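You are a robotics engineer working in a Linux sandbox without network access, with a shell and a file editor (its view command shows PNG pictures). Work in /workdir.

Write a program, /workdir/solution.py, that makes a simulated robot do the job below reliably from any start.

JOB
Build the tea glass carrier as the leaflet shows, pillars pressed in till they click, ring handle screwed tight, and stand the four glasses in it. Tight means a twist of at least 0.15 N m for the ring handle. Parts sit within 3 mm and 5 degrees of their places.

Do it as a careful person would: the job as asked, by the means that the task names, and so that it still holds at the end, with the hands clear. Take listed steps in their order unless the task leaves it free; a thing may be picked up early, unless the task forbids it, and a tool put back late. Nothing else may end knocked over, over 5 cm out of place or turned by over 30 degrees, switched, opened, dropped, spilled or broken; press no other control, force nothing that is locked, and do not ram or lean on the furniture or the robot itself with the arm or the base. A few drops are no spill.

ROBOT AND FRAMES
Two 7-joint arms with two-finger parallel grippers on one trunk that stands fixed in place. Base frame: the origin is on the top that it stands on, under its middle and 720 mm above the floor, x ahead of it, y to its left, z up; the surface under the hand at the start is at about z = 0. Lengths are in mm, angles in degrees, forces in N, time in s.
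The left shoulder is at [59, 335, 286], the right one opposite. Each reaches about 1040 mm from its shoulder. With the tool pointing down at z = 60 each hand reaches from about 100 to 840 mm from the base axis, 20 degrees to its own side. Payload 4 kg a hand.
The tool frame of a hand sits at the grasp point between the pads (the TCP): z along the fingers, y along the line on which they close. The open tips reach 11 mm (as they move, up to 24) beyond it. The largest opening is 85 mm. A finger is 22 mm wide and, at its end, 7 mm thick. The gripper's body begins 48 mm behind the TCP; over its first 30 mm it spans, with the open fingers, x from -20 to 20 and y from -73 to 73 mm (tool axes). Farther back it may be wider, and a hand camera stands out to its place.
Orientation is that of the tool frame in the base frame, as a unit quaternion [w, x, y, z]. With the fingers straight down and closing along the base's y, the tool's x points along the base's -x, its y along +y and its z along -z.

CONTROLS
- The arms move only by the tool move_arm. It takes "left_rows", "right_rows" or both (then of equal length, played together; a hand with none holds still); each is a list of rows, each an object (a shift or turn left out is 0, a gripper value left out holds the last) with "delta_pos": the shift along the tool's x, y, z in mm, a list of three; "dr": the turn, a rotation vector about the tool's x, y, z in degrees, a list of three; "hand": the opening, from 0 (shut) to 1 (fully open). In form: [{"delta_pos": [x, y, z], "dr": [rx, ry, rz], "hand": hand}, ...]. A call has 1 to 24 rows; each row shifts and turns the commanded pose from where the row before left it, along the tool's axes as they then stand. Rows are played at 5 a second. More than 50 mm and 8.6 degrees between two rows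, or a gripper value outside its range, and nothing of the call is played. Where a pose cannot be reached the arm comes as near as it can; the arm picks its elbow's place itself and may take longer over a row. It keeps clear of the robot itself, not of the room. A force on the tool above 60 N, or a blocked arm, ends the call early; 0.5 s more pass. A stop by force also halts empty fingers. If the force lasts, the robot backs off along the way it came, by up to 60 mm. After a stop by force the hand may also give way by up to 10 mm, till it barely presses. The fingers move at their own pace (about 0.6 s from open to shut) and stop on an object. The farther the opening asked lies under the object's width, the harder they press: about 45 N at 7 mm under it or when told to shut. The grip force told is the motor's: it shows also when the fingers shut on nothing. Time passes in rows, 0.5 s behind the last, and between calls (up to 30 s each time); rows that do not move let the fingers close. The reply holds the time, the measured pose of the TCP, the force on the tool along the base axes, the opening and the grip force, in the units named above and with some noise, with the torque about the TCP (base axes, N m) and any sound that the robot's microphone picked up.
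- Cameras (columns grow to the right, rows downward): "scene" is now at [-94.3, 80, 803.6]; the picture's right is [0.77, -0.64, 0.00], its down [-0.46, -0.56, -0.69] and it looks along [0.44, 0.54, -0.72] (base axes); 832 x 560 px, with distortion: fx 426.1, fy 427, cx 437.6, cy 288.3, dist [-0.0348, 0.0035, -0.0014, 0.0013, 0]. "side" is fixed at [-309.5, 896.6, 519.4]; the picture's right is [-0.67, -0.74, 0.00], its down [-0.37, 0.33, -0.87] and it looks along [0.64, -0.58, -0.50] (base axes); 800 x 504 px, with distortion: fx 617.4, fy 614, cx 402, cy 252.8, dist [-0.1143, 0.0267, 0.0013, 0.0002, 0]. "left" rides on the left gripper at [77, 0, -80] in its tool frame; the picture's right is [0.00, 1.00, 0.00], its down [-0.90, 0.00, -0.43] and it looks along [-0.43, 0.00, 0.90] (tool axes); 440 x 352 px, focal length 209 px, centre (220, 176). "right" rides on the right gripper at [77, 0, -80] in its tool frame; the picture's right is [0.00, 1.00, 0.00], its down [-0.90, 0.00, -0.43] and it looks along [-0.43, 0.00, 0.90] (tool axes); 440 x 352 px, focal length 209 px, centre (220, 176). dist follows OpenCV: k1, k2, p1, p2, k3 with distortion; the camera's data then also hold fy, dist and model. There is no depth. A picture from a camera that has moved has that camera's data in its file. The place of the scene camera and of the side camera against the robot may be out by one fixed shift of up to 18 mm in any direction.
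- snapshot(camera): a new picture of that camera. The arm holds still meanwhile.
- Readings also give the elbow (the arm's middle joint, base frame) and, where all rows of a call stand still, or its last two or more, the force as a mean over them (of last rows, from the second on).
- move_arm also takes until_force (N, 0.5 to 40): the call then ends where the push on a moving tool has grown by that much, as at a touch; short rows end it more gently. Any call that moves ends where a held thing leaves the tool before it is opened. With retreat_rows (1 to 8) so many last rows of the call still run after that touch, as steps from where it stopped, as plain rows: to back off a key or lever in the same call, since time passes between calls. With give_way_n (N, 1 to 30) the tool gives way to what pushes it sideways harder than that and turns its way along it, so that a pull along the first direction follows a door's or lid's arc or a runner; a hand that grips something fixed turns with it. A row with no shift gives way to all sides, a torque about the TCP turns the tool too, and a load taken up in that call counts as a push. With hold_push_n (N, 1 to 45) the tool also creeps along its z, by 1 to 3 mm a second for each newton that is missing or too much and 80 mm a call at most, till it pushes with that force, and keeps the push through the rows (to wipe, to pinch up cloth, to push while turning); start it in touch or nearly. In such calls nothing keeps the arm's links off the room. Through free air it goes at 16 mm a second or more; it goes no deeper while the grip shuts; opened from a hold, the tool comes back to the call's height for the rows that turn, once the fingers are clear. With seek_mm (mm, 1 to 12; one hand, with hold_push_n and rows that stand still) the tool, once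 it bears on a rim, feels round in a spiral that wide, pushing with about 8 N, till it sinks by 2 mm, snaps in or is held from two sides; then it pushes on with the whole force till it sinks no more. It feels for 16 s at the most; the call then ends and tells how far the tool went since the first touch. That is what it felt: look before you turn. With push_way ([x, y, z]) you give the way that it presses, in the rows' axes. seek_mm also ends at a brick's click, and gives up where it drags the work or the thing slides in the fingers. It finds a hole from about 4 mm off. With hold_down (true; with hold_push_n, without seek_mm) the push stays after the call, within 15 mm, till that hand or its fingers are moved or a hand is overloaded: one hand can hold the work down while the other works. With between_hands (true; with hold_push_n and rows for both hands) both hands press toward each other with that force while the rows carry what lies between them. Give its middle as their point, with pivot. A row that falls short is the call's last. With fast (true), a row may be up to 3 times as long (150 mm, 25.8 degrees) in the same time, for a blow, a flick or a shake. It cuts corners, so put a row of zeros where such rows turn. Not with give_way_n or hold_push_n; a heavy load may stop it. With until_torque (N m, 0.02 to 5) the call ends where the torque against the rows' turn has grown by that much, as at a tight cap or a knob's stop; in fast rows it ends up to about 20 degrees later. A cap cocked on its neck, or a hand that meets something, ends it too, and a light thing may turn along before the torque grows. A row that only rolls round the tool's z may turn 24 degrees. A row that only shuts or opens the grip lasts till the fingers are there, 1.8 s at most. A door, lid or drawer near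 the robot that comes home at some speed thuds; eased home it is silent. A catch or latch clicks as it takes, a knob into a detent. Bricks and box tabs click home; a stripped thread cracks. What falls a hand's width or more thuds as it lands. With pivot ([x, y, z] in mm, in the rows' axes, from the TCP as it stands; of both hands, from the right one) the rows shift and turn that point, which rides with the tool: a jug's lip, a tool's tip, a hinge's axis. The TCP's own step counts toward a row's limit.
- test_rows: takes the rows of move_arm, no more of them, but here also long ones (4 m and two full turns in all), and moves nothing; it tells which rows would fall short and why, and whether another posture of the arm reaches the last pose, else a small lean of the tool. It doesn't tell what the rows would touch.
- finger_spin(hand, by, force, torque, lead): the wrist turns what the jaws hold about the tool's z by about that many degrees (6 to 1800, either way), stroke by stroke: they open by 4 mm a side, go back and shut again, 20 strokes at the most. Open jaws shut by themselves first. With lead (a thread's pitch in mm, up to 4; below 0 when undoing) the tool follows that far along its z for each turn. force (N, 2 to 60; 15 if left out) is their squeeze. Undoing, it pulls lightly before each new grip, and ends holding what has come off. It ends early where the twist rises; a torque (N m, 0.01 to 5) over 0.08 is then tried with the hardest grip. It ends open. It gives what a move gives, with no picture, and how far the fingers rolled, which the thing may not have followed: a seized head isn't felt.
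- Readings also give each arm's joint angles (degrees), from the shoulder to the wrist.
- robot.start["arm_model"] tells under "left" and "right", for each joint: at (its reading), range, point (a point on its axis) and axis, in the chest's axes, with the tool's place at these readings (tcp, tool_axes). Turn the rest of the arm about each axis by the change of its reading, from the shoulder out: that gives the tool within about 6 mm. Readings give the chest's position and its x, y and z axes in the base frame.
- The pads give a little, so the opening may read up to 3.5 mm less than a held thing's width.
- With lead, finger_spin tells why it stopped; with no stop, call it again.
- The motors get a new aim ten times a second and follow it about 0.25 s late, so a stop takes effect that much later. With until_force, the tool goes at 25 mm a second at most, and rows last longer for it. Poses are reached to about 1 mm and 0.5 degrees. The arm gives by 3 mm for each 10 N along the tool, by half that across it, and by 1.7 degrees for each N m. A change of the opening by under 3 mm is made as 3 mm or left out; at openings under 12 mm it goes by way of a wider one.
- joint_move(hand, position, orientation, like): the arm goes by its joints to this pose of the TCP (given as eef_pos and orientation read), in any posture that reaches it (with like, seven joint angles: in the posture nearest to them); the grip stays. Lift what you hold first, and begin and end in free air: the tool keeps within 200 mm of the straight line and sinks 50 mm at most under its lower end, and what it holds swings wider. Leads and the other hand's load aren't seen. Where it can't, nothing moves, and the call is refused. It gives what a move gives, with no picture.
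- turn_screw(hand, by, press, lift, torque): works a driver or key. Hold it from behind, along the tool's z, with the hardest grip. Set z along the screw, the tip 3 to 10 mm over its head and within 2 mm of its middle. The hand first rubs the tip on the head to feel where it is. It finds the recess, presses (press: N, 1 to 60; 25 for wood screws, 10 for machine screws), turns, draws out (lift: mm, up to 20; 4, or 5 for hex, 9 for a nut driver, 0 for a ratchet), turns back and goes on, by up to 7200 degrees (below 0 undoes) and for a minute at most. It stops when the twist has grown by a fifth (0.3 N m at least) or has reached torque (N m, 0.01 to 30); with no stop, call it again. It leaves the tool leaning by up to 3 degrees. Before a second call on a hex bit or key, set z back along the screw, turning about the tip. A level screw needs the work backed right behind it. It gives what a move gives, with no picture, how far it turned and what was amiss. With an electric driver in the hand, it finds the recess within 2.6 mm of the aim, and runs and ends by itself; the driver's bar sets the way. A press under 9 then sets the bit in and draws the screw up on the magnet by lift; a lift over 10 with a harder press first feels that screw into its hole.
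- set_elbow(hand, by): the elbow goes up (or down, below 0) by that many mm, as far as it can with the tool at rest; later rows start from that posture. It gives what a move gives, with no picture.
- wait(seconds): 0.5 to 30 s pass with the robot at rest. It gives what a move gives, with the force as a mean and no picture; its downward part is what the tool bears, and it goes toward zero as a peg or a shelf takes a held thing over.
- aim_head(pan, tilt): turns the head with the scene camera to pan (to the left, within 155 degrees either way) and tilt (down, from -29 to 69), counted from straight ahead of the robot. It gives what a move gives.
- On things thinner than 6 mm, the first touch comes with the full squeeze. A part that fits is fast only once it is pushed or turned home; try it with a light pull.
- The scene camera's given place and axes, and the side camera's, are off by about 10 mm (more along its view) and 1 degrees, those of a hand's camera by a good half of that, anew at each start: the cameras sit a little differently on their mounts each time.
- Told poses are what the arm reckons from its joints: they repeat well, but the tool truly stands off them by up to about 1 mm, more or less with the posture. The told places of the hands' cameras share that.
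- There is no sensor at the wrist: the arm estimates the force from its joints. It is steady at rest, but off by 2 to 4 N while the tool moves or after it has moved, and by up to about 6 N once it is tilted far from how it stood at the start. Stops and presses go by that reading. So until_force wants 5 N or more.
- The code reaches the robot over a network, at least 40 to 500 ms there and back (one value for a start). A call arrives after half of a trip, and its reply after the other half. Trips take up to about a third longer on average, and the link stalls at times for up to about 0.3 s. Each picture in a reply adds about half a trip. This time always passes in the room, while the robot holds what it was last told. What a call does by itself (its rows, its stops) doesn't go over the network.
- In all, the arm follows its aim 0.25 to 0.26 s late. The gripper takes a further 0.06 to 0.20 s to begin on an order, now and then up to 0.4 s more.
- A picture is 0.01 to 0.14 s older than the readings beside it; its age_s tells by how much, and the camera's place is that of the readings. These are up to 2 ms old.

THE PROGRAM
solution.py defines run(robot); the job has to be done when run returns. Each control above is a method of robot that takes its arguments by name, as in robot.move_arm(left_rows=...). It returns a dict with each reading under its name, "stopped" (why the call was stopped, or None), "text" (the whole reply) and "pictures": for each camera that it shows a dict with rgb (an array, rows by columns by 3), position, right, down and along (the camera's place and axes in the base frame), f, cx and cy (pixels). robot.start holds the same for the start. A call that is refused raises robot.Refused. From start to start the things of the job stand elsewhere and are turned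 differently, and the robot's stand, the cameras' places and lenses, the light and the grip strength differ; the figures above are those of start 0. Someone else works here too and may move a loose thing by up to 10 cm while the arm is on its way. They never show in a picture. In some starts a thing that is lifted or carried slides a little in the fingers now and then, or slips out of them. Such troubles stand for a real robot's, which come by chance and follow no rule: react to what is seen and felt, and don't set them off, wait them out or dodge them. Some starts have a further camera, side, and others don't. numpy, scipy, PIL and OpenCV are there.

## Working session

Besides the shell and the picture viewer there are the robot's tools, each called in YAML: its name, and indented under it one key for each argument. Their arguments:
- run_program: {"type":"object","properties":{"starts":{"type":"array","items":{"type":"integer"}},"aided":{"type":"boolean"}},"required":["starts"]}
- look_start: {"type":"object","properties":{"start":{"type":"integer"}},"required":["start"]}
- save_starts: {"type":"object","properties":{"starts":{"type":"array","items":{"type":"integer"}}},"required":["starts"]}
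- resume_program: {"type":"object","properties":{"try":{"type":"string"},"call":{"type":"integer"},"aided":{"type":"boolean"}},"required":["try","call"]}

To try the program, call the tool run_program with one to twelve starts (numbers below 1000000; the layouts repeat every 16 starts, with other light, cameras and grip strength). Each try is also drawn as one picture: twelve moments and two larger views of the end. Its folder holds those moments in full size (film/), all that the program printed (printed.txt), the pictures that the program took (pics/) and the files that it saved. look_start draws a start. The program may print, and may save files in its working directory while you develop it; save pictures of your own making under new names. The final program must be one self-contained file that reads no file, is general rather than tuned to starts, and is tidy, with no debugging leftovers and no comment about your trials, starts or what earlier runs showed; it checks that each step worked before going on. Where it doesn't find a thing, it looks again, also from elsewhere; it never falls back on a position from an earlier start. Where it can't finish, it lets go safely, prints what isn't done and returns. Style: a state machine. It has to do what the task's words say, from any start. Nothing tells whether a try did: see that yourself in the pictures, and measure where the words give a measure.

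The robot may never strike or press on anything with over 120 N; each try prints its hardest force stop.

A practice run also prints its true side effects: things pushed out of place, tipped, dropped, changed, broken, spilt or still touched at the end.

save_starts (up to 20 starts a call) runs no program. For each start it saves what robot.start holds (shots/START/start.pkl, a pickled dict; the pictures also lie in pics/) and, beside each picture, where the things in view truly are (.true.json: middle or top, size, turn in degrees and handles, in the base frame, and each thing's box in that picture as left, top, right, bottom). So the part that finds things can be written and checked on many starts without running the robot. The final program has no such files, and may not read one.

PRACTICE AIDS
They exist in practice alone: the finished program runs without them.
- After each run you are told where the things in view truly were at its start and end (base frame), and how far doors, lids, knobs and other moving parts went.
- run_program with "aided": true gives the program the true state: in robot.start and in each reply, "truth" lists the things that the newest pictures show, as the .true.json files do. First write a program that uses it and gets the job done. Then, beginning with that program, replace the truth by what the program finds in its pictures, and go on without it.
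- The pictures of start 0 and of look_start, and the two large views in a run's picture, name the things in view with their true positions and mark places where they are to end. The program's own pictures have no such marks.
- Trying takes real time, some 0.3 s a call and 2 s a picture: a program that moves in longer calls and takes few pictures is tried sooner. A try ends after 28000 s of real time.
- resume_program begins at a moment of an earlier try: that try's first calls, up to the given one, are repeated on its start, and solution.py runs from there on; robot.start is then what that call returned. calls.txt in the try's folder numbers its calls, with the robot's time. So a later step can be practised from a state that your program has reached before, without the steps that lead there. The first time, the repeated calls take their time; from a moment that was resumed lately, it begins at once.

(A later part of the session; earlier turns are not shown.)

```bash
cd /workdir && ls && wc -l src/*.py devlib.py && cat build.py && cat src/10_core.py src/20_arm.py
```

```text
build.py
cal.pkl
col.py
devlib.py
ed.py
exp0.py
explib.py
geo.py
gl.pkl
jj.py
lay.py
lg.sh
lib.py
meas.py
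mkresume.py
mont.py
moved.py
o.txt
o1.py
o2.py
o3.py
o4.py
o5.py
o6.py
o7.py
o8.py
off.py
pics
rim.py
runs
scene_008_start16.pkl
scene_008_start26.pkl
scene_009_start14.pkl
scene_009_start17.pkl
scene_009_start19.pkl
scene_009_start20.pkl
scene_009_start25.pkl
scene_009_start27.pkl
scene_009_start31.pkl
scene_009_start7.pkl
shots
sim2.py
simlite.py
slides.py
solution.py
src
src_v1
src_v2
st.py
start0
summ.py
t_resume.py
t_survey.py
t_x.py
v
vw.py
x12.pkl
  181 src/10_core.py
  183 src/20_arm.py
  141 src/30_camera.py
  284 src/35_shapes.py
   37 src/40_square.py
  244 src/45_search.py
  235 src/50_plan.py
  216 src/60_hand.py
  310 src/70_job.py
   47 devlib.py
 1878 total
import sys,glob
s=''.join(open(f).read() for f in sorted(glob.glob('src/*.py')))
open('lib.py','w').write(s)
for f in sys.argv[1:]: s+='\n'+open(f).read()
open('solution.py','w').write(s.rstrip('\n')+'\n')
"""Builds the tea glass carrier and stands the four glasses in it.

The left arm does the work with its hand camera; the right arm keeps out of the way.
Lengths are in mm and angles in degrees, in the robot's base frame unless said otherwise.
"""
import copy
import itertools
from collections import namedtuple
from contextlib import suppress
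from enum import Enum
from functools import cache, cached_property, lru_cache, partial, wraps

import cv2
import numpy as np
from scipy.spatial.distance import cdist
from scipy.spatial.transform import Rotation

# ---------------------------------------------------------------------------------------------
# The kit
# ---------------------------------------------------------------------------------------------

BOARD_HALF, BOARD_HEIGHT = (170.0, 215.0), 9.0
RACK = ((-97.5, -145.5), (50.0, 50.0), 12.0)        # what is fixed on the board: middle, half size, height
RAILS = [((-93.0, y), (65.0, 16.0), 10.0) for y in (-64.0, 64.0)]
TEA_THINGS = [((110.0, 355.0), (252.0, 80.0), 122.0), ((138.0, 385.0), (224.0, 80.0), 168.0),       # beside the board
              ((100.0, -325.0), (240.0, 70.0), 14.0), ((260.0, -320.0), (105.0, 70.0), 98.0),
              ((220.0, -430.0), (145.0, 70.0), 130.0)]
LEAFLET_HALF_WIDTH, LEAFLET_LENGTH, LEAFLET_LEAN = 215.0, 326.0, 35.0
SQUARE = 75.0                       # half the side of the base and of the plate
BASE_HEIGHT = 20.0
SEAT_OFFSET, CORK_RADIUS = 40.0, 22.1
CORK_COLOUR = np.array([170.0, 134.0, 87.0])
SOCKET_OFFSET, SOCKET_RADIUS = 64.0, 4.0
PIN_LENGTH, PLATE_LEVEL, SLEEVE_LEVEL = 9.0, 48.0, 98.0     # levels of their tops over the base
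ROD_RADIUS, ROD_HEIGHT = 4.0, 107.0
PLATE_THICKNESS, BIG_HOLE_RADIUS = 6.0, 25.6
CORNERS = np.array([[1, 1, 0], [-1, 1, 0], [-1, -1, 0], [1, -1, 0]], float)
SIDES = np.array([[1, 0, 0], [0, 1, 0], [-1, 0, 0], [0, -1, 0]], float)

UP = np.array([0.0, 0.0, 1.0])
FINGERS_DOWN = np.diag([-1.0, 1.0, -1.0])
MAX_OPENING = 85.0
CAMERA_PLACE = np.array([77.0, 0.0, -80.0])


class Setback(Exception):
    """A step did not work; the state machine looks at the scene again and retries."""


# ---------------------------------------------------------------------------------------------
# Geometry
# ---------------------------------------------------------------------------------------------

def norm(v):
    return float(np.linalg.norm(v))


def unit(v):
    v = np.asarray(v, float)
    return v / np.maximum(np.linalg.norm(v, axis=-1, keepdims=True), 1e-9)


def rotation(vector):
    """The matrix of a rotation vector."""
    return cv2.Rodrigues(np.radians(np.asarray(vector, float)))[0]


def rotation_vector(matrix):
    return Rotation.from_matrix(matrix).as_rotvec(degrees=True)


def spin(yaw):
    return rotation([0, 0, yaw])


def heading(v):
    return float(np.degrees(np.arctan2(v[1], v[0])))


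def wrapped(angle):
    return (angle + 180) % 360 - 180


def angle_between(a, b):
    return float(np.degrees(np.arccos(np.clip(unit(a) @ unit(b), -1, 1))))


def swing(a, b):
    """The rotation vector of the shortest turn that takes direction a to direction b."""
    return unit(np.cross(a, b)) * angle_between(a, b)


def circle(count):
    t = np.linspace(0, 2 * np.pi, count, endpoint=False)
    return np.c_[np.cos(t), np.sin(t), np.zeros(count)]


class Pose:
    """A place and an orientation; pose * other chains them, pose(points) maps points."""

    def __init__(self, p=(0, 0, 0), R=np.eye(3)):
        self.p, self.R = np.array(p, float), np.array(R, float)

    def __mul__(self, other):
        return Pose(self(other.p), self.R @ other.R)

    def __call__(self, points):
        return np.asarray(points, float) @ self.R.T + self.p

    def inverse(self):
        return Pose(-self.R.T @ self.p, self.R.T)

    def shifted(self, offset):
        return Pose(self.p + offset, self.R)

    def raised(self, height):
        return self.shifted(height * UP)

    def at_height(self, z):
        return self.raised(z - self.p[2])

    def nudged(self, change):
        """Shifted by change[:3] and turned about its own origin by change[3:]."""
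        return Pose(self.p + change[:3], rotation(change[3:6]) @ self.R)

    @property
    def axis(self):
        return self.R[:, 2]

    @property
    def yaw(self):
        return heading(self.R[:, 0])

    @property
    def tilt(self):
        return angle_between(self.axis, UP)


def tool_orientation(yaw, lean=(0, 0)):
    """Fingers down, turned by yaw about the vertical, then leant by a level rotation vector."""
    return rotation([lean[0], lean[1], 0]) @ spin(yaw) @ FINGERS_DOWN


def tool_angles(R):
    """The lean (two numbers) and the yaw of a tool orientation."""
    lean = swing(-UP, R[:, 2])
    return np.array([lean[0], lean[1], heading((rotation(lean).T @ R @ FINGERS_DOWN)[:, 0])])


def fingertip(opening):
    """How far the fingertips reach beyond the TCP at this opening."""
    return min(24.5, np.sqrt(57.15 ** 2 - (opening / 2 - 4.9) ** 2) - 32.0)


@lru_cache(maxsize=64)
def hand_boxes(opening):
    """The hand as boxes (low corner, high corner) in the tool frame, those of the fingertips first."""
    tip, half = fingertip(opening), opening / 2

    def span(z):
        return np.interp(z, (-85, tip - 46), (max(68, half + 31), half + 31))

    finger = [((-11, half, tip - 8), (11, half + 8, tip)),
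              ((-11, half, tip - 38), (11, half + 14, tip - 8)),
              ((-15, half, tip - 52), (15, span(tip - 52), tip - 38)),
              ((-17, half, -48), (17, span(-48), tip - 52))]
    fingers = [box for a, b in finger for box in ((a, b), ((a[0], -b[1], a[2]), (b[0], -a[1], b[2])))]
    body = [((-20, -span(low), low), (20, span(low), high)) for low, high in ((-62, -48), (-100, -62))]
    body += [((-38, -38, -190), (38, 38, -85)),
             ((-62, -62, -380), (62, 62, -190)),
             ((-54, -19, -122), (-30, 19, -78)),
             ((30, -14, -120), (96, 14, -76)),
             ((30, -48, -168), (74, 48, -128))]
    return np.array(fingers + body, float)


def box_corners(boxes):
    pick = np.array(list(itertools.product((0, 1), repeat=3)))
    return boxes[:, pick, np.arange(3)]


# ---------------------------------------------------------------------------------------------
# Motion
# ---------------------------------------------------------------------------------------------

class Arm:
    """Moves one arm through poses in the base frame and keeps its newest readings."""

    UPPER_ARM, FOREARM, HAND = 420.8, 314.3, 309.6
    EASY_POSTURE = [0, 10, 0, 90, 0, 80, 0]
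    ROWS_PER_CALL = 24

    def __init__(self, robot, side):
        self.robot, self.side = robot, side
        model = robot.start["arm_model"][side]
        self.shoulder = np.add(model["point"][1], robot.start["chest position"])
        self.roll_sign = np.sign(np.dot(model["axis"][6], np.array(model["tool_axes"])[2]))
        self.reply = robot.start
        self.aim = self.pose
        self.clicks = 0

    def read(self, name):
        return np.array(self.reply[f"{self.side}_{name}"], float)

    @property
    def pose(self):
        w, x, y, z = self.read("orientation")
        return Pose(self.read("eef_pos"), Rotation.from_quat([x, y, z, w]).as_matrix())

    @property
    def opening(self):
        return float(self.read("gripper_width"))

    @cached_property
    def column(self):
        """Points of the arm's own foot and shoulder."""
        return np.vstack([(46 if drop > 60 else 54) * circle(20) + self.shoulder - drop * UP for drop in range(-45, 286, 15)])

    def wrist(self, pose):
        return pose.p - self.HAND * pose.axis - self.shoulder

    def roll(self, pose, near=0.0):
        """The last joint's angle at this pose with the elbow up, within half a turn of near."""
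        return wrapped(heading(self.wrist(pose)) - 180 - tool_angles(pose.R)[2] - near) + near

    def elbow(self, pose):
        """The elbow's highest place, from the shoulder, for this pose."""
        wrist = self.wrist(pose)
        distance, level = norm(wrist), norm(wrist[:2])
        rise = np.arctan2(wrist[2], level) + np.arccos(np.clip(
            (self.UPPER_ARM ** 2 + distance ** 2 - self.FOREARM ** 2) / (2 * self.UPPER_ARM * distance), -1, 1))
        return self.UPPER_ARM * np.r_[np.cos(rise) * wrist[:2] / level, np.sin(rise)]

    def strain(self, pose):
        """Near 0 for a pose in easy reach, 1 or more for one at a joint's limit or where the wrist may flip."""
        wrist = self.wrist(pose)
        distance = norm(wrist)
        if not 245 < distance < 725 or norm(wrist[:2]) < 120:
            return 9.0
        forearm, across = unit(wrist - self.elbow(pose)), unit(np.cross(UP, wrist))
        bend = angle_between(forearm, pose.axis)
        twist = abs(heading([np.cross(across, forearm) @ pose.axis, across @ pose.axis]))
        return max(0.0, (290 - distance) / 38, (distance - 670) / 50, (bend - 95) / 18, (30 - bend) / 15,
                   (twist - 55) / 35, (abs(self.roll(pose)) + twist / 3 - 135) / 35)

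    @property
    def flipped(self):
        """Whether the wrist or the shoulder has gone over into a posture with little room to turn."""
        joints = self.read("joint angles")
        return joints[5] < 0 or abs(joints[[0, 2, 4]]).max() > 125

    def path(self, poses, step, turn):
        """Poses on the way from the present aim through these, at most step and turn apart.

        Place, lean and yaw change evenly, and the yaw goes the way round that the wrist allows.
        """
        here = np.r_[self.aim.p, tool_angles(self.aim.R)]
        roll = self.roll(self.aim, self.roll_sign * self.read("joint angles")[6])
        here[5] = heading(self.wrist(self.aim)) - 180 - roll
        way = []
        for pose in poses:
            change = np.r_[pose.p, tool_angles(pose.R)] - here
            change[5] = wrapped(change[5])
            if abs(change[5]) > 15:
                change[5] = heading(self.wrist(pose)) - 180 - self.roll(pose) - here[5]
            count = int(np.ceil(max(norm(change[:3]) / step, norm(change[3:]) / turn, 1e-6)))
            for c in np.linspace(here, here + change, count + 1)[1:]:
                way.append(Pose(c[:3], tool_orientation(c[5], c[3:5])))
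            here = here + change
        return way

    @staticmethod
    def _rows(start, way):
        steps = [a.inverse() * b for a, b in zip([start] + way, way)]
        return [{"delta_pos": s.p.tolist(), "dr": rotation_vector(s.R).tolist()} for s in steps]

    def play(self, rows, **options):
        self.reply = self.robot.move_arm(**{f"{self.side}_rows": rows}, **options)
        self.clicks += "snap" in self.reply["text"]
        return self.reply

    def can_reach(self, *poses):
        """Whether the arm can go through these poses from where it is."""
        step, turn = 120.0, 40.0
        while len(way := self.path(poses, step, turn)) > self.ROWS_PER_CALL:
            step, turn = 1.3 * step, 1.3 * turn
        try:
            reply = self.robot.test_rows(**{f"{self.side}_rows": self._rows(self.aim, way)})
        except self.robot.Refused:
            return False
        return "fall short" not in reply["text"]

    def move(self, *poses, step=40.0, turn=8.0, opening=None, **options):
        """Goes through the poses. Returns whether a touch that was asked for ended the move."""
        way = self.path(poses, step, turn)
        way += way[-1:] * (not options)
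        calls = int(np.ceil(len(way) / (self.ROWS_PER_CALL if options else 14)))
        for call, indices in enumerate(np.array_split(np.arange(len(way)), calls)):
            if call and not options:
                self.raise_elbow()
            part = [way[k] for k in indices]
            rows = self._rows(self.aim, part)
            if opening is not None:
                rows[0]["hand"] = opening / MAX_OPENING
            reply = self.play(rows, **options)
            error = part[-1].inverse() * self.pose
            on_course = norm(error.p) < 1.3 and norm(rotation_vector(error.R)) < 0.5
            self.aim = part[-1] if on_course and not reply["stopped"] else self.pose
            if reply["stopped"] and "as was asked" in reply["stopped"]:
                return True
            if reply["stopped"]:
                raise Setback(f"the move was stopped ({reply['stopped']})")
            if "out of reach" in reply["text"]:
                self.aim = self.pose
                if norm(error.p) > 8 or norm(rotation_vector(error.R)) > 3:
                    raise Setback("a pose is out of reach")
        return False

    def push(self, force, rows, **options):
        """Plays the rows while pushing straight down with this force."""
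        reply = self.play(rows, hold_push_n=force, push_way=(-UP @ self.pose.R).tolist(), **options)
        self.aim = self.pose
        return reply

    def settle(self, pose, within=0.45):
        """Trims away what is left between the measured pose and this one."""
        for _ in range(3):
            error = self.pose.inverse() * pose
            if norm(error.p) < within and norm(rotation_vector(error.R)) < 0.3:
                break
            self.aim = self.pose
            self.move(pose)
        self.aim = pose

    def grip(self, opening):
        """Drives the fingers toward this opening and returns the one that they reach."""
        self.play([{"hand": float(np.clip(opening / MAX_OPENING, 0, 1))}])
        return self.opening

    def raise_elbow(self):
        """Takes the elbow back up if it has sunk toward the things on the table."""
        sunk = (self.shoulder + self.elbow(self.aim))[2] - self.read("elbow")[2]
        if sunk > 70:
            with suppress(self.robot.Refused):
                self.reply = self.robot.set_elbow(hand=self.side, by=sunk - 10)
            print('elbow', round(sunk), self.read('elbow')[2], self.pose.p - self.aim.p, self.read('joint angles'))  # DEV
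            self.aim = self.pose

    def unwind(self, place):
        """Goes by the joints to an easy posture, with the fingers down at this place high above the things."""
        print('UNWIND', self.read('joint angles'))  # DEV
        self.move(self.aim.at_height(place[2]))
        x, y, z, w = Rotation.from_matrix(tool_orientation(heading(place - self.shoulder) - 180)).as_quat()
        self.reply = self.robot.joint_move(hand=self.side, position=list(place), orientation=[w, x, y, z],
                                           like=self.EASY_POSTURE)
        print('UNWOUND', self.read('joint angles'), self.pose.p)  # DEV
        self.aim = self.pose

    def release(self, opening):
        """Opens the fingers; the arm then relaxes, and goes on from where that leaves it."""
        self.grip(opening)
        self.aim = self.pose
```

```bash
cd /workdir && cat src/50_plan.py
```

```text
# ---------------------------------------------------------------------------------------------
# Planning
# ---------------------------------------------------------------------------------------------

FINGERTIPS = slice(0, 4)            # rows of hand_boxes()
NO_WAY = 100.0
FIRST_ROLL = -120.0                 # of the wrist, as the ring handle is set on the rod


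def box_gaps(boxes, points):
    """The distance of each box from the nearest of the points."""
    points = points[(points > boxes.min((0, 1)) - 25).all(1) & (points < boxes.max((0, 1)) + 25).all(1)]
    outside = np.maximum(np.maximum(boxes[:, :1] - points, points - boxes[:, 1:]), 0)
    return np.sqrt((outside ** 2).sum(2).min(1, initial=25.0 ** 2))


def cheapest(options, limit=16.0):
    """The cost and the result of the best of the options (least cost, function for the further cost, result)."""
    best = (NO_WAY, None)
    for least, further, result in sorted(options, key=lambda option: option[0]):
        if least >= limit - 0.2:
            break
        if (cost := least + further()) < limit:
            limit, best = cost, (cost, result)
    return best


class Space:
    """Rates poses of the hand by how well the arm reaches them and how clear they are."""

    chance = np.random.default_rng(0)

    def __init__(self, arm, scene, variety, without=None):
        self.arm, self.scene = arm, scene
        self.variety = variety          # a random share of each rating, so that a retry goes another way
        self.points = np.vstack([scene.obstacles(without), arm.column])

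    def room(self, tool, opening, held=None):
        """The hand's clearance, up to 25; what the fingertips have counts for more than the rest."""
        boxes = hand_boxes(opening)
        if held:
            boxes = np.vstack([boxes, [[held.points.min(0), held.points.max(0)]]])
        corners = tool(box_corners(boxes))
        gaps, height = box_gaps(boxes, tool.inverse()(self.points)), (corners[..., 2] - self.scene.floor(corners)).min(1)
        gaps[FINGERTIPS] *= 2.5
        height[FINGERTIPS] *= 20
        return min(gaps.min(), height.min())

    def cost(self, tool, opening):
        strain = self.arm.strain(tool)
        if strain > 1.2 or (room := self.room(tool, opening)) < 3:
            return NO_WAY
        return 1.5 * strain ** 2 + 3 * (max(0.0, 22 - room) / 18) ** 2

    def effort(self, tool):
        aim = self.arm.aim
        return (abs(self.arm.roll(tool) - self.arm.roll(aim)) / 400 + norm(tool.p - aim.p) / 1000 +
                self.variety * self.chance.random())

    def free_spots(self, radius, count=8):
        """Places on the bare board with this much room around them, well apart from each other."""
        spots = self.scene.board(rectangle_points(np.subtract(BOARD_HALF, radius), 12))
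        gaps = cdist(spots[:, :2], self.points[self.points[:, 2] > BOARD_HEIGHT + 3, :2]).min(1)
        chosen = []
        for k in np.argsort(-gaps):
            if gaps[k] > radius + 8 and len(chosen) < count and all(norm(spots[k] - s) > 45 for s in chosen):
                chosen.append(spots[k])
        return chosen


class Grasp(namedtuple("Grasp", "station width depth yaw lean bank", defaults=[0])):
    """Where a thing is gripped (a point in its frame), its width there, how far from the fingertips
    that point lies on the pads, the hand's yaw against the thing, its lean in the pads' plane, and
    how far it is banked round a lying thing."""

    @property
    def opening(self):
        return min(MAX_OPENING, self.width + (18 if self.bank else 26))

    def tool(self, thing, scene):
        """The pose of the hand, raised as far as the fingertips need to stay off the ground."""
        R = thing.frame @ rotation([self.bank, 0, 0]) @ tool_orientation(self.yaw) @ rotation([0, self.lean, 0])
        tool = Pose(thing.pose(self.station) - (fingertip(self.width) - self.depth) * R[:, 2], R)
        tips = tool(np.vstack([box_corners(hand_boxes(w)[:2]) for w in (self.width, self.opening)]))
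        ground = scene.floor(tips) if thing.shape is PLATE else scene.level(tips)
        rise = max(0.0, (ground + 1.2 - tips[..., 2]).max())
        level = unit(R[:, 0] * [1, 1, 0])
        shifts = sorted(np.linspace(-rise, rise, 11), key=abs)
        return max((tool.shifted(rise * UP + shift * level) for shift in shifts),
                   key=lambda pose: round(min(6.0, self.bite(thing, pose)), 1))

    def bite(self, thing, tool):
        """How far inside the pads' edges the station lies."""
        x, _, z = tool.inverse()(thing.pose(self.station))
        return min(11 - abs(x), fingertip(self.width) - z)


def mounting_grasps(shape, most_lean=30):
    """Grasps of an upright thing from which it can be put in its place."""
    if shape is PLATE:
        return [Grasp(SEAT_OFFSET * side - 3 * UP, 33.5, 7.0, heading(side) + 180, lean)
                for side in SIDES for lean in (0, -8, 8, -16, 16)]
    station, width, depth = {PILLAR: (12, 14, 10.5), SLEEVE: (13, 22, 12), HANDLE: (-22, 26, 5.5),
                             GLASS: (32, 54, 12)}[shape]
    yaws, leans = ((90, 270), (0,)) if shape is HANDLE else (range(0, 360, 15), range(-most_lean, most_lean + 1, 10))
    return [Grasp(station * UP, width, depth, yaw, lean) for yaw in yaws for lean in leans]


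def righting_grasps(thing):
    """Grasps of a fallen thing that come from its top's side, so that it can be stood up."""
    station, width, depth = {PILLAR: (10, 14, 8), SLEEVE: (10, 22, 10), HANDLE: (Handle.RING_Z, 45, 8),
                             GLASS: (14, 50, 14)}[thing.shape]
    return [Grasp(station * UP, width, depth, yaw, sign * lean) for yaw, sign in ((0, 1), (180, -1))
            for lean in range(-10, 56, 5) if 20 <= thing.pose.tilt - lean <= 65]


def shifting_grasps(thing):
    """Grasps of a fallen thing by which it can be laid down somewhere better."""
    station, width, depth = {PILLAR: (0, 14, 8), SLEEVE: (0, 22, 12), HANDLE: (-26, 26, 10), GLASS: (0, 48, 14)}[thing.shape]
    return [Grasp(station * UP, width, depth, yaw, lean, bank) for yaw in (0, 180) for lean in range(-50, 51, 10)
            for bank in range(-28, 29, 7)]


def tool_for(pose, hold):
    """The pose of the hand that takes a thing, held like this, to this pose; a lying one may stay rolled."""
    if pose.tilt > 45:
        across = unit(np.cross(hold.axis, UP))
        hold = Pose(hold.p, np.c_[np.cross(across, hold.axis), across, hold.axis])
        pose = Pose(pose.p, spin(heading(pose.axis)) @ rotation([0, pose.tilt, 0]))
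    return pose * hold.inverse()


class Kind(Enum):
    MOUNT = "put it in its place"
    STAND = "stand it on its foot"
    LAY = "lay it down where it can be stood up from"


def pick_cost(space, thing, grasp):
    tool = grasp.tool(thing, space.scene)
    bite = grasp.bite(thing, tool)
    if bite < 2.5:
        return NO_WAY
    return space.cost(tool, grasp.opening) + (max(0.0, 6 - bite) / 2.5) ** 2


class Errand:
    """Rates the places to which a part of this shape can be taken."""

    def __init__(self, space, shape, kind):
        self.space, self.shape, self.kind = space, shape, kind
        if kind is Kind.MOUNT:
            self.goals = [space.scene.base * seat for seat in space.scene.seats(shape)]
        elif shape is PLATE or shape is PILLAR and kind is Kind.STAND:
            self.goals = []
        elif kind is Kind.STAND:
            self.goals = [shape.resting(0, yaw).shifted(spot) for spot in space.free_spots(shape.radius + 12)
                          for yaw in range(0, 360, 20)]
        else:
            self.goals = [shape.resting(shape.tilts[-1][0], yaw).shifted(spot)
                          for spot in space.free_spots(shape.half + 8) for yaw in range(0, 360, 30)]
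        self.next_pick = cache(self.next_pick)

    def next_pick(self, goal):
        """The cost of taking the part up again from this goal."""
        thing = Thing(self.shape, goal)
        if self.kind is Kind.MOUNT:
            return 0.0
        if self.kind is Kind.STAND:
            grasps = [g for g in mounting_grasps(self.shape) if g.lean == 0 and g.yaw % 90 == 0]
        else:
            grasps = [g for g in righting_grasps(thing) if g.lean in (-40, 45, 50)]
        return min(pick_cost(self.space, thing, grasp) for grasp in grasps)

    def reachable_goal(self, hold, opening):
        """The best goal that the arm can reach from where it is, or None."""
        arm = self.space.arm
        for _ in range(8):
            _, goal = self.best_goal(hold, opening)
            if not goal:
                break
            tool = tool_for(goal, hold)
            if arm.flipped or arm.can_reach(*(pose.at_height(max(200, arm.aim.p[2])) for pose in (arm.aim, tool)), tool):
                return goal
            print('goal out of reach', goal.p)  # DEV
            self.goals.remove(goal)
        return None

    def best_goal(self, hold, opening):
        """The cost and the pose of the best goal for a part that has the pose hold in the hand."""
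        space, options = self.space, []

        def further(goal, tool):
            cost = space.cost(tool, opening)
            return cost if cost >= NO_WAY else cost + self.next_pick(goal)

        for goal in self.goals:
            tool = tool_for(goal, hold)
            least = space.effort(tool) / 2 + min(NO_WAY, space.arm.strain(tool) ** 4)
            if self.shape is HANDLE and self.kind is Kind.MOUNT:
                least += abs(space.arm.roll(tool) - FIRST_ROLL) / 15
            options.append((least, partial(further, goal, tool), goal))
        return cheapest(options)


def plan(space, thing):
    """How to grip the thing and what to do with it: (grasp, kind), or None.

    A thing that is hard to get at is first taken to a better spot.
    """
    if thing.upright:
        direct, detour = (Kind.MOUNT, mounting_grasps(thing.shape)), (Kind.STAND, mounting_grasps(thing.shape, 40))
    else:
        direct = (Kind.MOUNT if thing.shape is PILLAR else Kind.STAND, righting_grasps(thing))
        detour = (Kind.LAY, shifting_grasps(thing))
    for (kind, grasps), limit in ((direct, 7 + 5 * thing.moves), (detour, 16), (direct, 16)):
        errand, options = Errand(Space(space.arm, space.scene, space.variety, thing), thing.shape, kind), []
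        for grasp in grasps:
            tool = grasp.tool(thing, space.scene)
            least = pick_cost(space, thing, grasp) + space.effort(tool) + 6 * abs(tool.R[2, 1])
            least += abs(grasp.lean) / 15 if thing.upright or kind is Kind.LAY else 0
            goal = partial(errand.best_goal, tool.inverse() * thing.pose, grasp.opening)
            options.append((least, cache(lambda goal=goal: goal()[0]), grasp))
        for _ in range(16):
            total, grasp = cheapest(options, limit)
            print(kind.name, 'cost', total)  # DEV
            if not grasp:
                break
            tool = grasp.tool(thing, space.scene)
            if space.arm.can_reach(tool.at_height(max(200, space.arm.aim.p[2])), tool):
                return grasp, kind
            options = [option for option in options if option[2] is not grasp]
    return None
```

```bash
cd /workdir && cat src/60_hand.py
```

```text
# ---------------------------------------------------------------------------------------------
# Skills of the working hand
# ---------------------------------------------------------------------------------------------

# How far above its seat a part first meets the carrier, and how far above it may rest once it is in.
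ENTRY = {PILLAR: (PIN_LENGTH, 4.5), PLATE: (ROD_HEIGHT - PLATE_LEVEL + PLATE_THICKNESS, 2.5),
         SLEEVE: (ROD_HEIGHT - PLATE_LEVEL, 4.0), HANDLE: (ROD_HEIGHT - SLEEVE_LEVEL, 6.8), GLASS: (PLATE_LEVEL, 5.0)}
HOLD_DOWN = 22.0                    # the push, in N, that keeps the carrier from turning with the ring handle
TIGHT = 0.45                        # the twist, in N m, that has to be read; the reading may be 0.3 too high


class Hand:
    SIGHT = unit([-0.33, 0, 1])         # in the tool frame: toward the part of the picture above the fingers

    def __init__(self, arm, camera, scene):
        self.arm, self.camera, self.scene = arm, camera, scene
        self.held = None                # a thing with its pose in the tool frame
        self.grasp = None
        self.firm_hold = None           # that pose, as it was when the thing last moved in the fingers
        self.variety = 0.0

    def space(self):
        return Space(self.arm, self.scene, self.variety)

    def holds(self):
        return bool(self.held) and self.arm.read("grip_force") > 8 and self.arm.opening > self.grasp.width - 8

    def travel(self, goal, opening=None):
        """Goes up, over and down to the goal, as low as the things on the way allow."""
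        arm, space = self.arm, self.space()
        if arm.flipped:
            arm.unwind(self.scene.board([20, 0, 400]))
        here, width = arm.aim, max(opening or 0, arm.opening)
        lowest = max(here.p[2], goal.p[2])
        for height in np.arange(lowest, max(lowest + 1, 340), 15):
            way = [here.at_height(height), goal.at_height(height)]
            over = [p for p in arm.path(way, 25, 12) if p.p[2] > height - 0.1]
            if max(map(arm.strain, over)) > 1.2 > arm.strain(upright := Pose(
                    over[len(over) // 2].p, tool_orientation(tool_angles(over[len(over) // 2].R)[2]))):
                way.insert(1, upright)
                over = [p for p in arm.path(way, 25, 12) if p.p[2] > height - 0.1]
            if all(space.room(p, width, self.held) > 18 for p in over):
                break
        if height > here.p[2] + 1:
            arm.move(way[0], step=30)
        arm.move(*way[1:], goal, step=30 if self.held else 45, opening=opening)
        arm.raise_elbow()

    def look(self):
        """A picture in which what the hand holds counts as hiding the scene."""
        view = self.camera.look()
        return view, view.past([view.tool(self.held.points)] if self.held else [])

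    def look_at(self, target, distance, count, taken=()):
        """Takes so many pictures of the target, each from a side that the others do not show."""
        views, space = [], self.space()
        for _ in range(count):
            options = []
            for yaw, side, lean in itertools.product(range(0, 360, 30), (-20, 0, 20), (-30, -15, 0, 15, 30, 45)):
                R = tool_orientation(yaw) @ rotation([side, lean, 0])
                sight = R @ self.SIGHT
                tool = Pose(target - distance * sight - R @ CAMERA_PLACE, R)
                novelty = min([angle_between(sight, target - v.pose.p) for v in [*taken, *views]] + [40])
                least = (40 - novelty) / 15 + max(0.0, angle_between(sight, -UP) - 22) / 10 + space.effort(tool)
                options.append((least, partial(space.cost, tool, MAX_OPENING), tool))
            for _ in range(4):
                _, tool = cheapest(options)
                if tool and self.arm.can_reach(tool):
                    self.travel(tool, MAX_OPENING)
                    views.append(self.camera.look())
                    break
                options = [option for option in options if option[2] is not tool]
        return views

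    def refit(self, thing, views):
        """Measures a loose thing again in these pictures; the newest of them has to show it."""
        shape = thing.shape
        if not views:
            raise Setback(f"the {shape.name} cannot be looked at")
        guesses = [thing.pose] + [thing.pose * Pose(R=FINGERS_DOWN)] * (shape is PILLAR and not thing.upright)
        sighting = max((fit_pose(views, shape, guess, LEVEL if guess.tilt < 1 else LOOSE, (7, 4, 3, 2, 2))
                        for guess in guesses), key=lambda s: s.support)
        score = agreement_at(views[-1:], shape, sighting.pose)
        print('refit', thing.shape.name, sighting.pose.p, 'd', sighting.pose.p - thing.pose.p, 'tilt %.1f sup %.2f n %d score %.2f' % (sighting.pose.tilt, sighting.support, sighting.seen, score))  # DEV
        if score < 0.7 * LEAST_SCORE:
            raise Setback(f"the {shape.name} is not where it was")
        thing.pose = sighting.pose

    def pick(self, thing, grasp, views):
        """Comes down on the thing, keeping it in sight, grips it and lifts it."""
        arm, self.grasp = self.arm, grasp

        def hover(height):
            return grasp.tool(thing, self.scene).at_height(thing.points[:, 2].max() + height)

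        self.travel(hover(70), MAX_OPENING)
        views = views + [self.camera.look()]
        self.refit(thing, views)
        arm.move(hover(45), hover(27), opening=grasp.opening, step=15)
        self.refit(thing, views + [self.camera.look()])
        arm.settle(hover(27))
        tool = grasp.tool(thing, self.scene)
        if arm.move(tool, step=5, until_force=9):
            raise Setback(f"the fingers met something on their way to the {thing.shape.name}")
        arm.settle(tool)
        width = arm.grip(grasp.width - (8 if thing.shape is GLASS else 12))
        print('gripped', width, arm.read('grip_force'), arm.read('wrist_force'), arm.pose.p - tool.p)  # DEV
        if not -4.5 < width - grasp.width < 3 or arm.read("grip_force") < 10:
            raise Setback(f"the fingers did not close on the {thing.shape.name}")
        self.scene.loose.remove(thing)
        hold = arm.pose.inverse() * thing.pose
        if thing.shape is not PLATE:
            hold = hold.nudged(np.r_[0, 0, 0, swing(hold.axis, hold.axis * [1, 0, 1])])
        self.held = Thing(thing.shape, hold.shifted([0, -hold(grasp.station)[1], 0]))
        self.firm_hold = self.held.pose
        arm.move(tool.raised(14), step=5)

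    def refit_held(self, view):
        """Measures how the held thing sits in the fingers, and returns how far that is from what was thought."""
        held, before = self.held, self.held.points

        def place(x, view):
            return view.tool * self.firm_hold.nudged(x)

        firm = fit_outlines([view], held.shape, place, (0.3, 0.2, 0.2, 0.2, 0.3, 0.2), (3, 2, 2))
        slid = fit_outlines([view], held.shape, place, (3, 0.3, 4, 0.3, 4, 0.3), (12, 8, 5, 3, 2, 2))
        print('held', held.shape.name, held.pose.p, firm[0], '%.2f' % firm[1], slid[0], '%.2f n %d' % slid[1:], self.arm.opening)  # DEV
        if slid[1] > firm[1] + 0.3:
            held.pose = self.firm_hold = self.firm_hold.nudged(slid[0])
        else:
            held.pose = self.firm_hold.nudged(firm[0])
        return np.linalg.norm(held.points - before, axis=1).max()

    def let_go(self, opening=None):
        self.arm.release(opening or self.grasp.opening - 6)
        self.held = None

    def withdraw(self):
        """Lifts the open hand straight out from among the things."""
        self.arm.move(self.arm.aim.raised(20), step=10)
        self.arm.move(self.arm.aim.raised(55), step=20)

    def lower(self, tool, force=7):
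        """Goes down to this pose or to the first touch, and returns how far short of it the hand is."""
        self.arm.move(tool.raised(-2.5), step=4, until_force=force)
        print('lower', self.arm.pose.p - tool.p, self.arm.read('wrist_force'), self.arm.reply['stopped'], self.arm.reply['text'].split('heard')[1:])  # DEV
        return self.arm.pose.p[2] - tool.p[2]

    def set_down(self, pose):
        """Puts the held thing down at this pose."""
        shape = self.held.shape
        self.travel(tool_for(pose, self.held.pose).raised(22))
        for _ in range(3):
            moved = self.refit_held(self.camera.look())
            self.arm.move(tool_for(pose, self.held.pose).raised(16))
            if moved < 2:
                break
        if self.lower(tool_for(pose, self.held.pose).raised(-3)) > 12:
            raise Setback(f"the {shape.name} met something on its way down")
        self.let_go()
        self.withdraw()

    def insert(self, seat):
        """Lines the held part up over its seat, by sight, and lowers it in."""
        shape, arm, scene = self.held.shape, self.arm, self.scene
        entry, slack = ENTRY[shape]

        def tool(height):
            return tool_for(scene.base * seat, self.held.pose).raised(height)

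        self.travel(tool(entry + (20 if shape is GLASS else 45)))
        views = []
        while len(views) < 2 or (moved > 1.2 and len(views) < 5):
            view, beyond = self.look()
            views.append(beyond)
            moved = self.refit_held(view)
            if not scene.refit_base(views):
                raise Setback("the carrier is not where it was")
            if self.space().room(tool(0), self.grasp.opening - 6) < 1:
                raise Setback(f"the {shape.name} has slid too far in the fingers")
            arm.move(tool(entry + 8), step=12)
        for aside in np.outer((0, 2.5, -2.5), unit(tool(0).R[:, 0] * [1, 1, 0])):
            arm.settle(tool(entry + 4).shifted(aside), 0.3)
            goal = tool(0).shifted(aside)
            if (short := self.lower(goal)) > slack:
                arm.push(11, [{}] * 4)
                print('eased', arm.pose.p - goal.p)  # DEV
                short, before = arm.pose.p[2] - goal.p[2], short
                if slack < short < before - 2:
                    short = self.lower(goal)
            if short < slack:
                return
            arm.move(arm.aim.at_height(max(arm.aim.p[2], tool(entry + 4).p[2]) + 6), step=6)
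        raise Setback(f"the {shape.name} does not go in")

    def press(self, depths, since):
        """Pushes down in stages until there has been a click since the given count; returns whether so."""
        arm = self.arm
        for depth in depths:
            if arm.clicks == since:
                arm.move(arm.aim.raised(-depth), step=1.5, until_force=32)
                print('press', arm.pose.p, arm.read('wrist_force'), arm.reply['stopped'], arm.reply['text'].split('heard')[1:])  # DEV
        return arm.clicks > since

    def twist(self, angle, push):
        """Turns what the fingers hold to the right while pushing down; returns whether it has come tight."""
        arm, count = self.arm, int(np.ceil(angle / 10))
        reply = arm.push(push, [{}] * 3 + [{"dr": [0, 0, angle / count]}] * count, until_torque=TIGHT)
        print('twist', arm.pose.p, arm.read('wrist_force'), arm.read('moment'), arm.opening, round(arm.roll(arm.pose)), (reply['stopped'] or '')[:50])  # DEV
        if not reply["stopped"] and arm.read("moment")[2] < 0.7 * TIGHT:
            return False
        arm.push(push, [{}, {}, {"dr": [0, 0, 7]}, {}, {}])
        print('proof', arm.pose.p, arm.read('wrist_force'), arm.read('moment'), arm.opening, round(arm.roll(arm.pose)))  # DEV
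        return arm.read("moment")[2] > TIGHT
```

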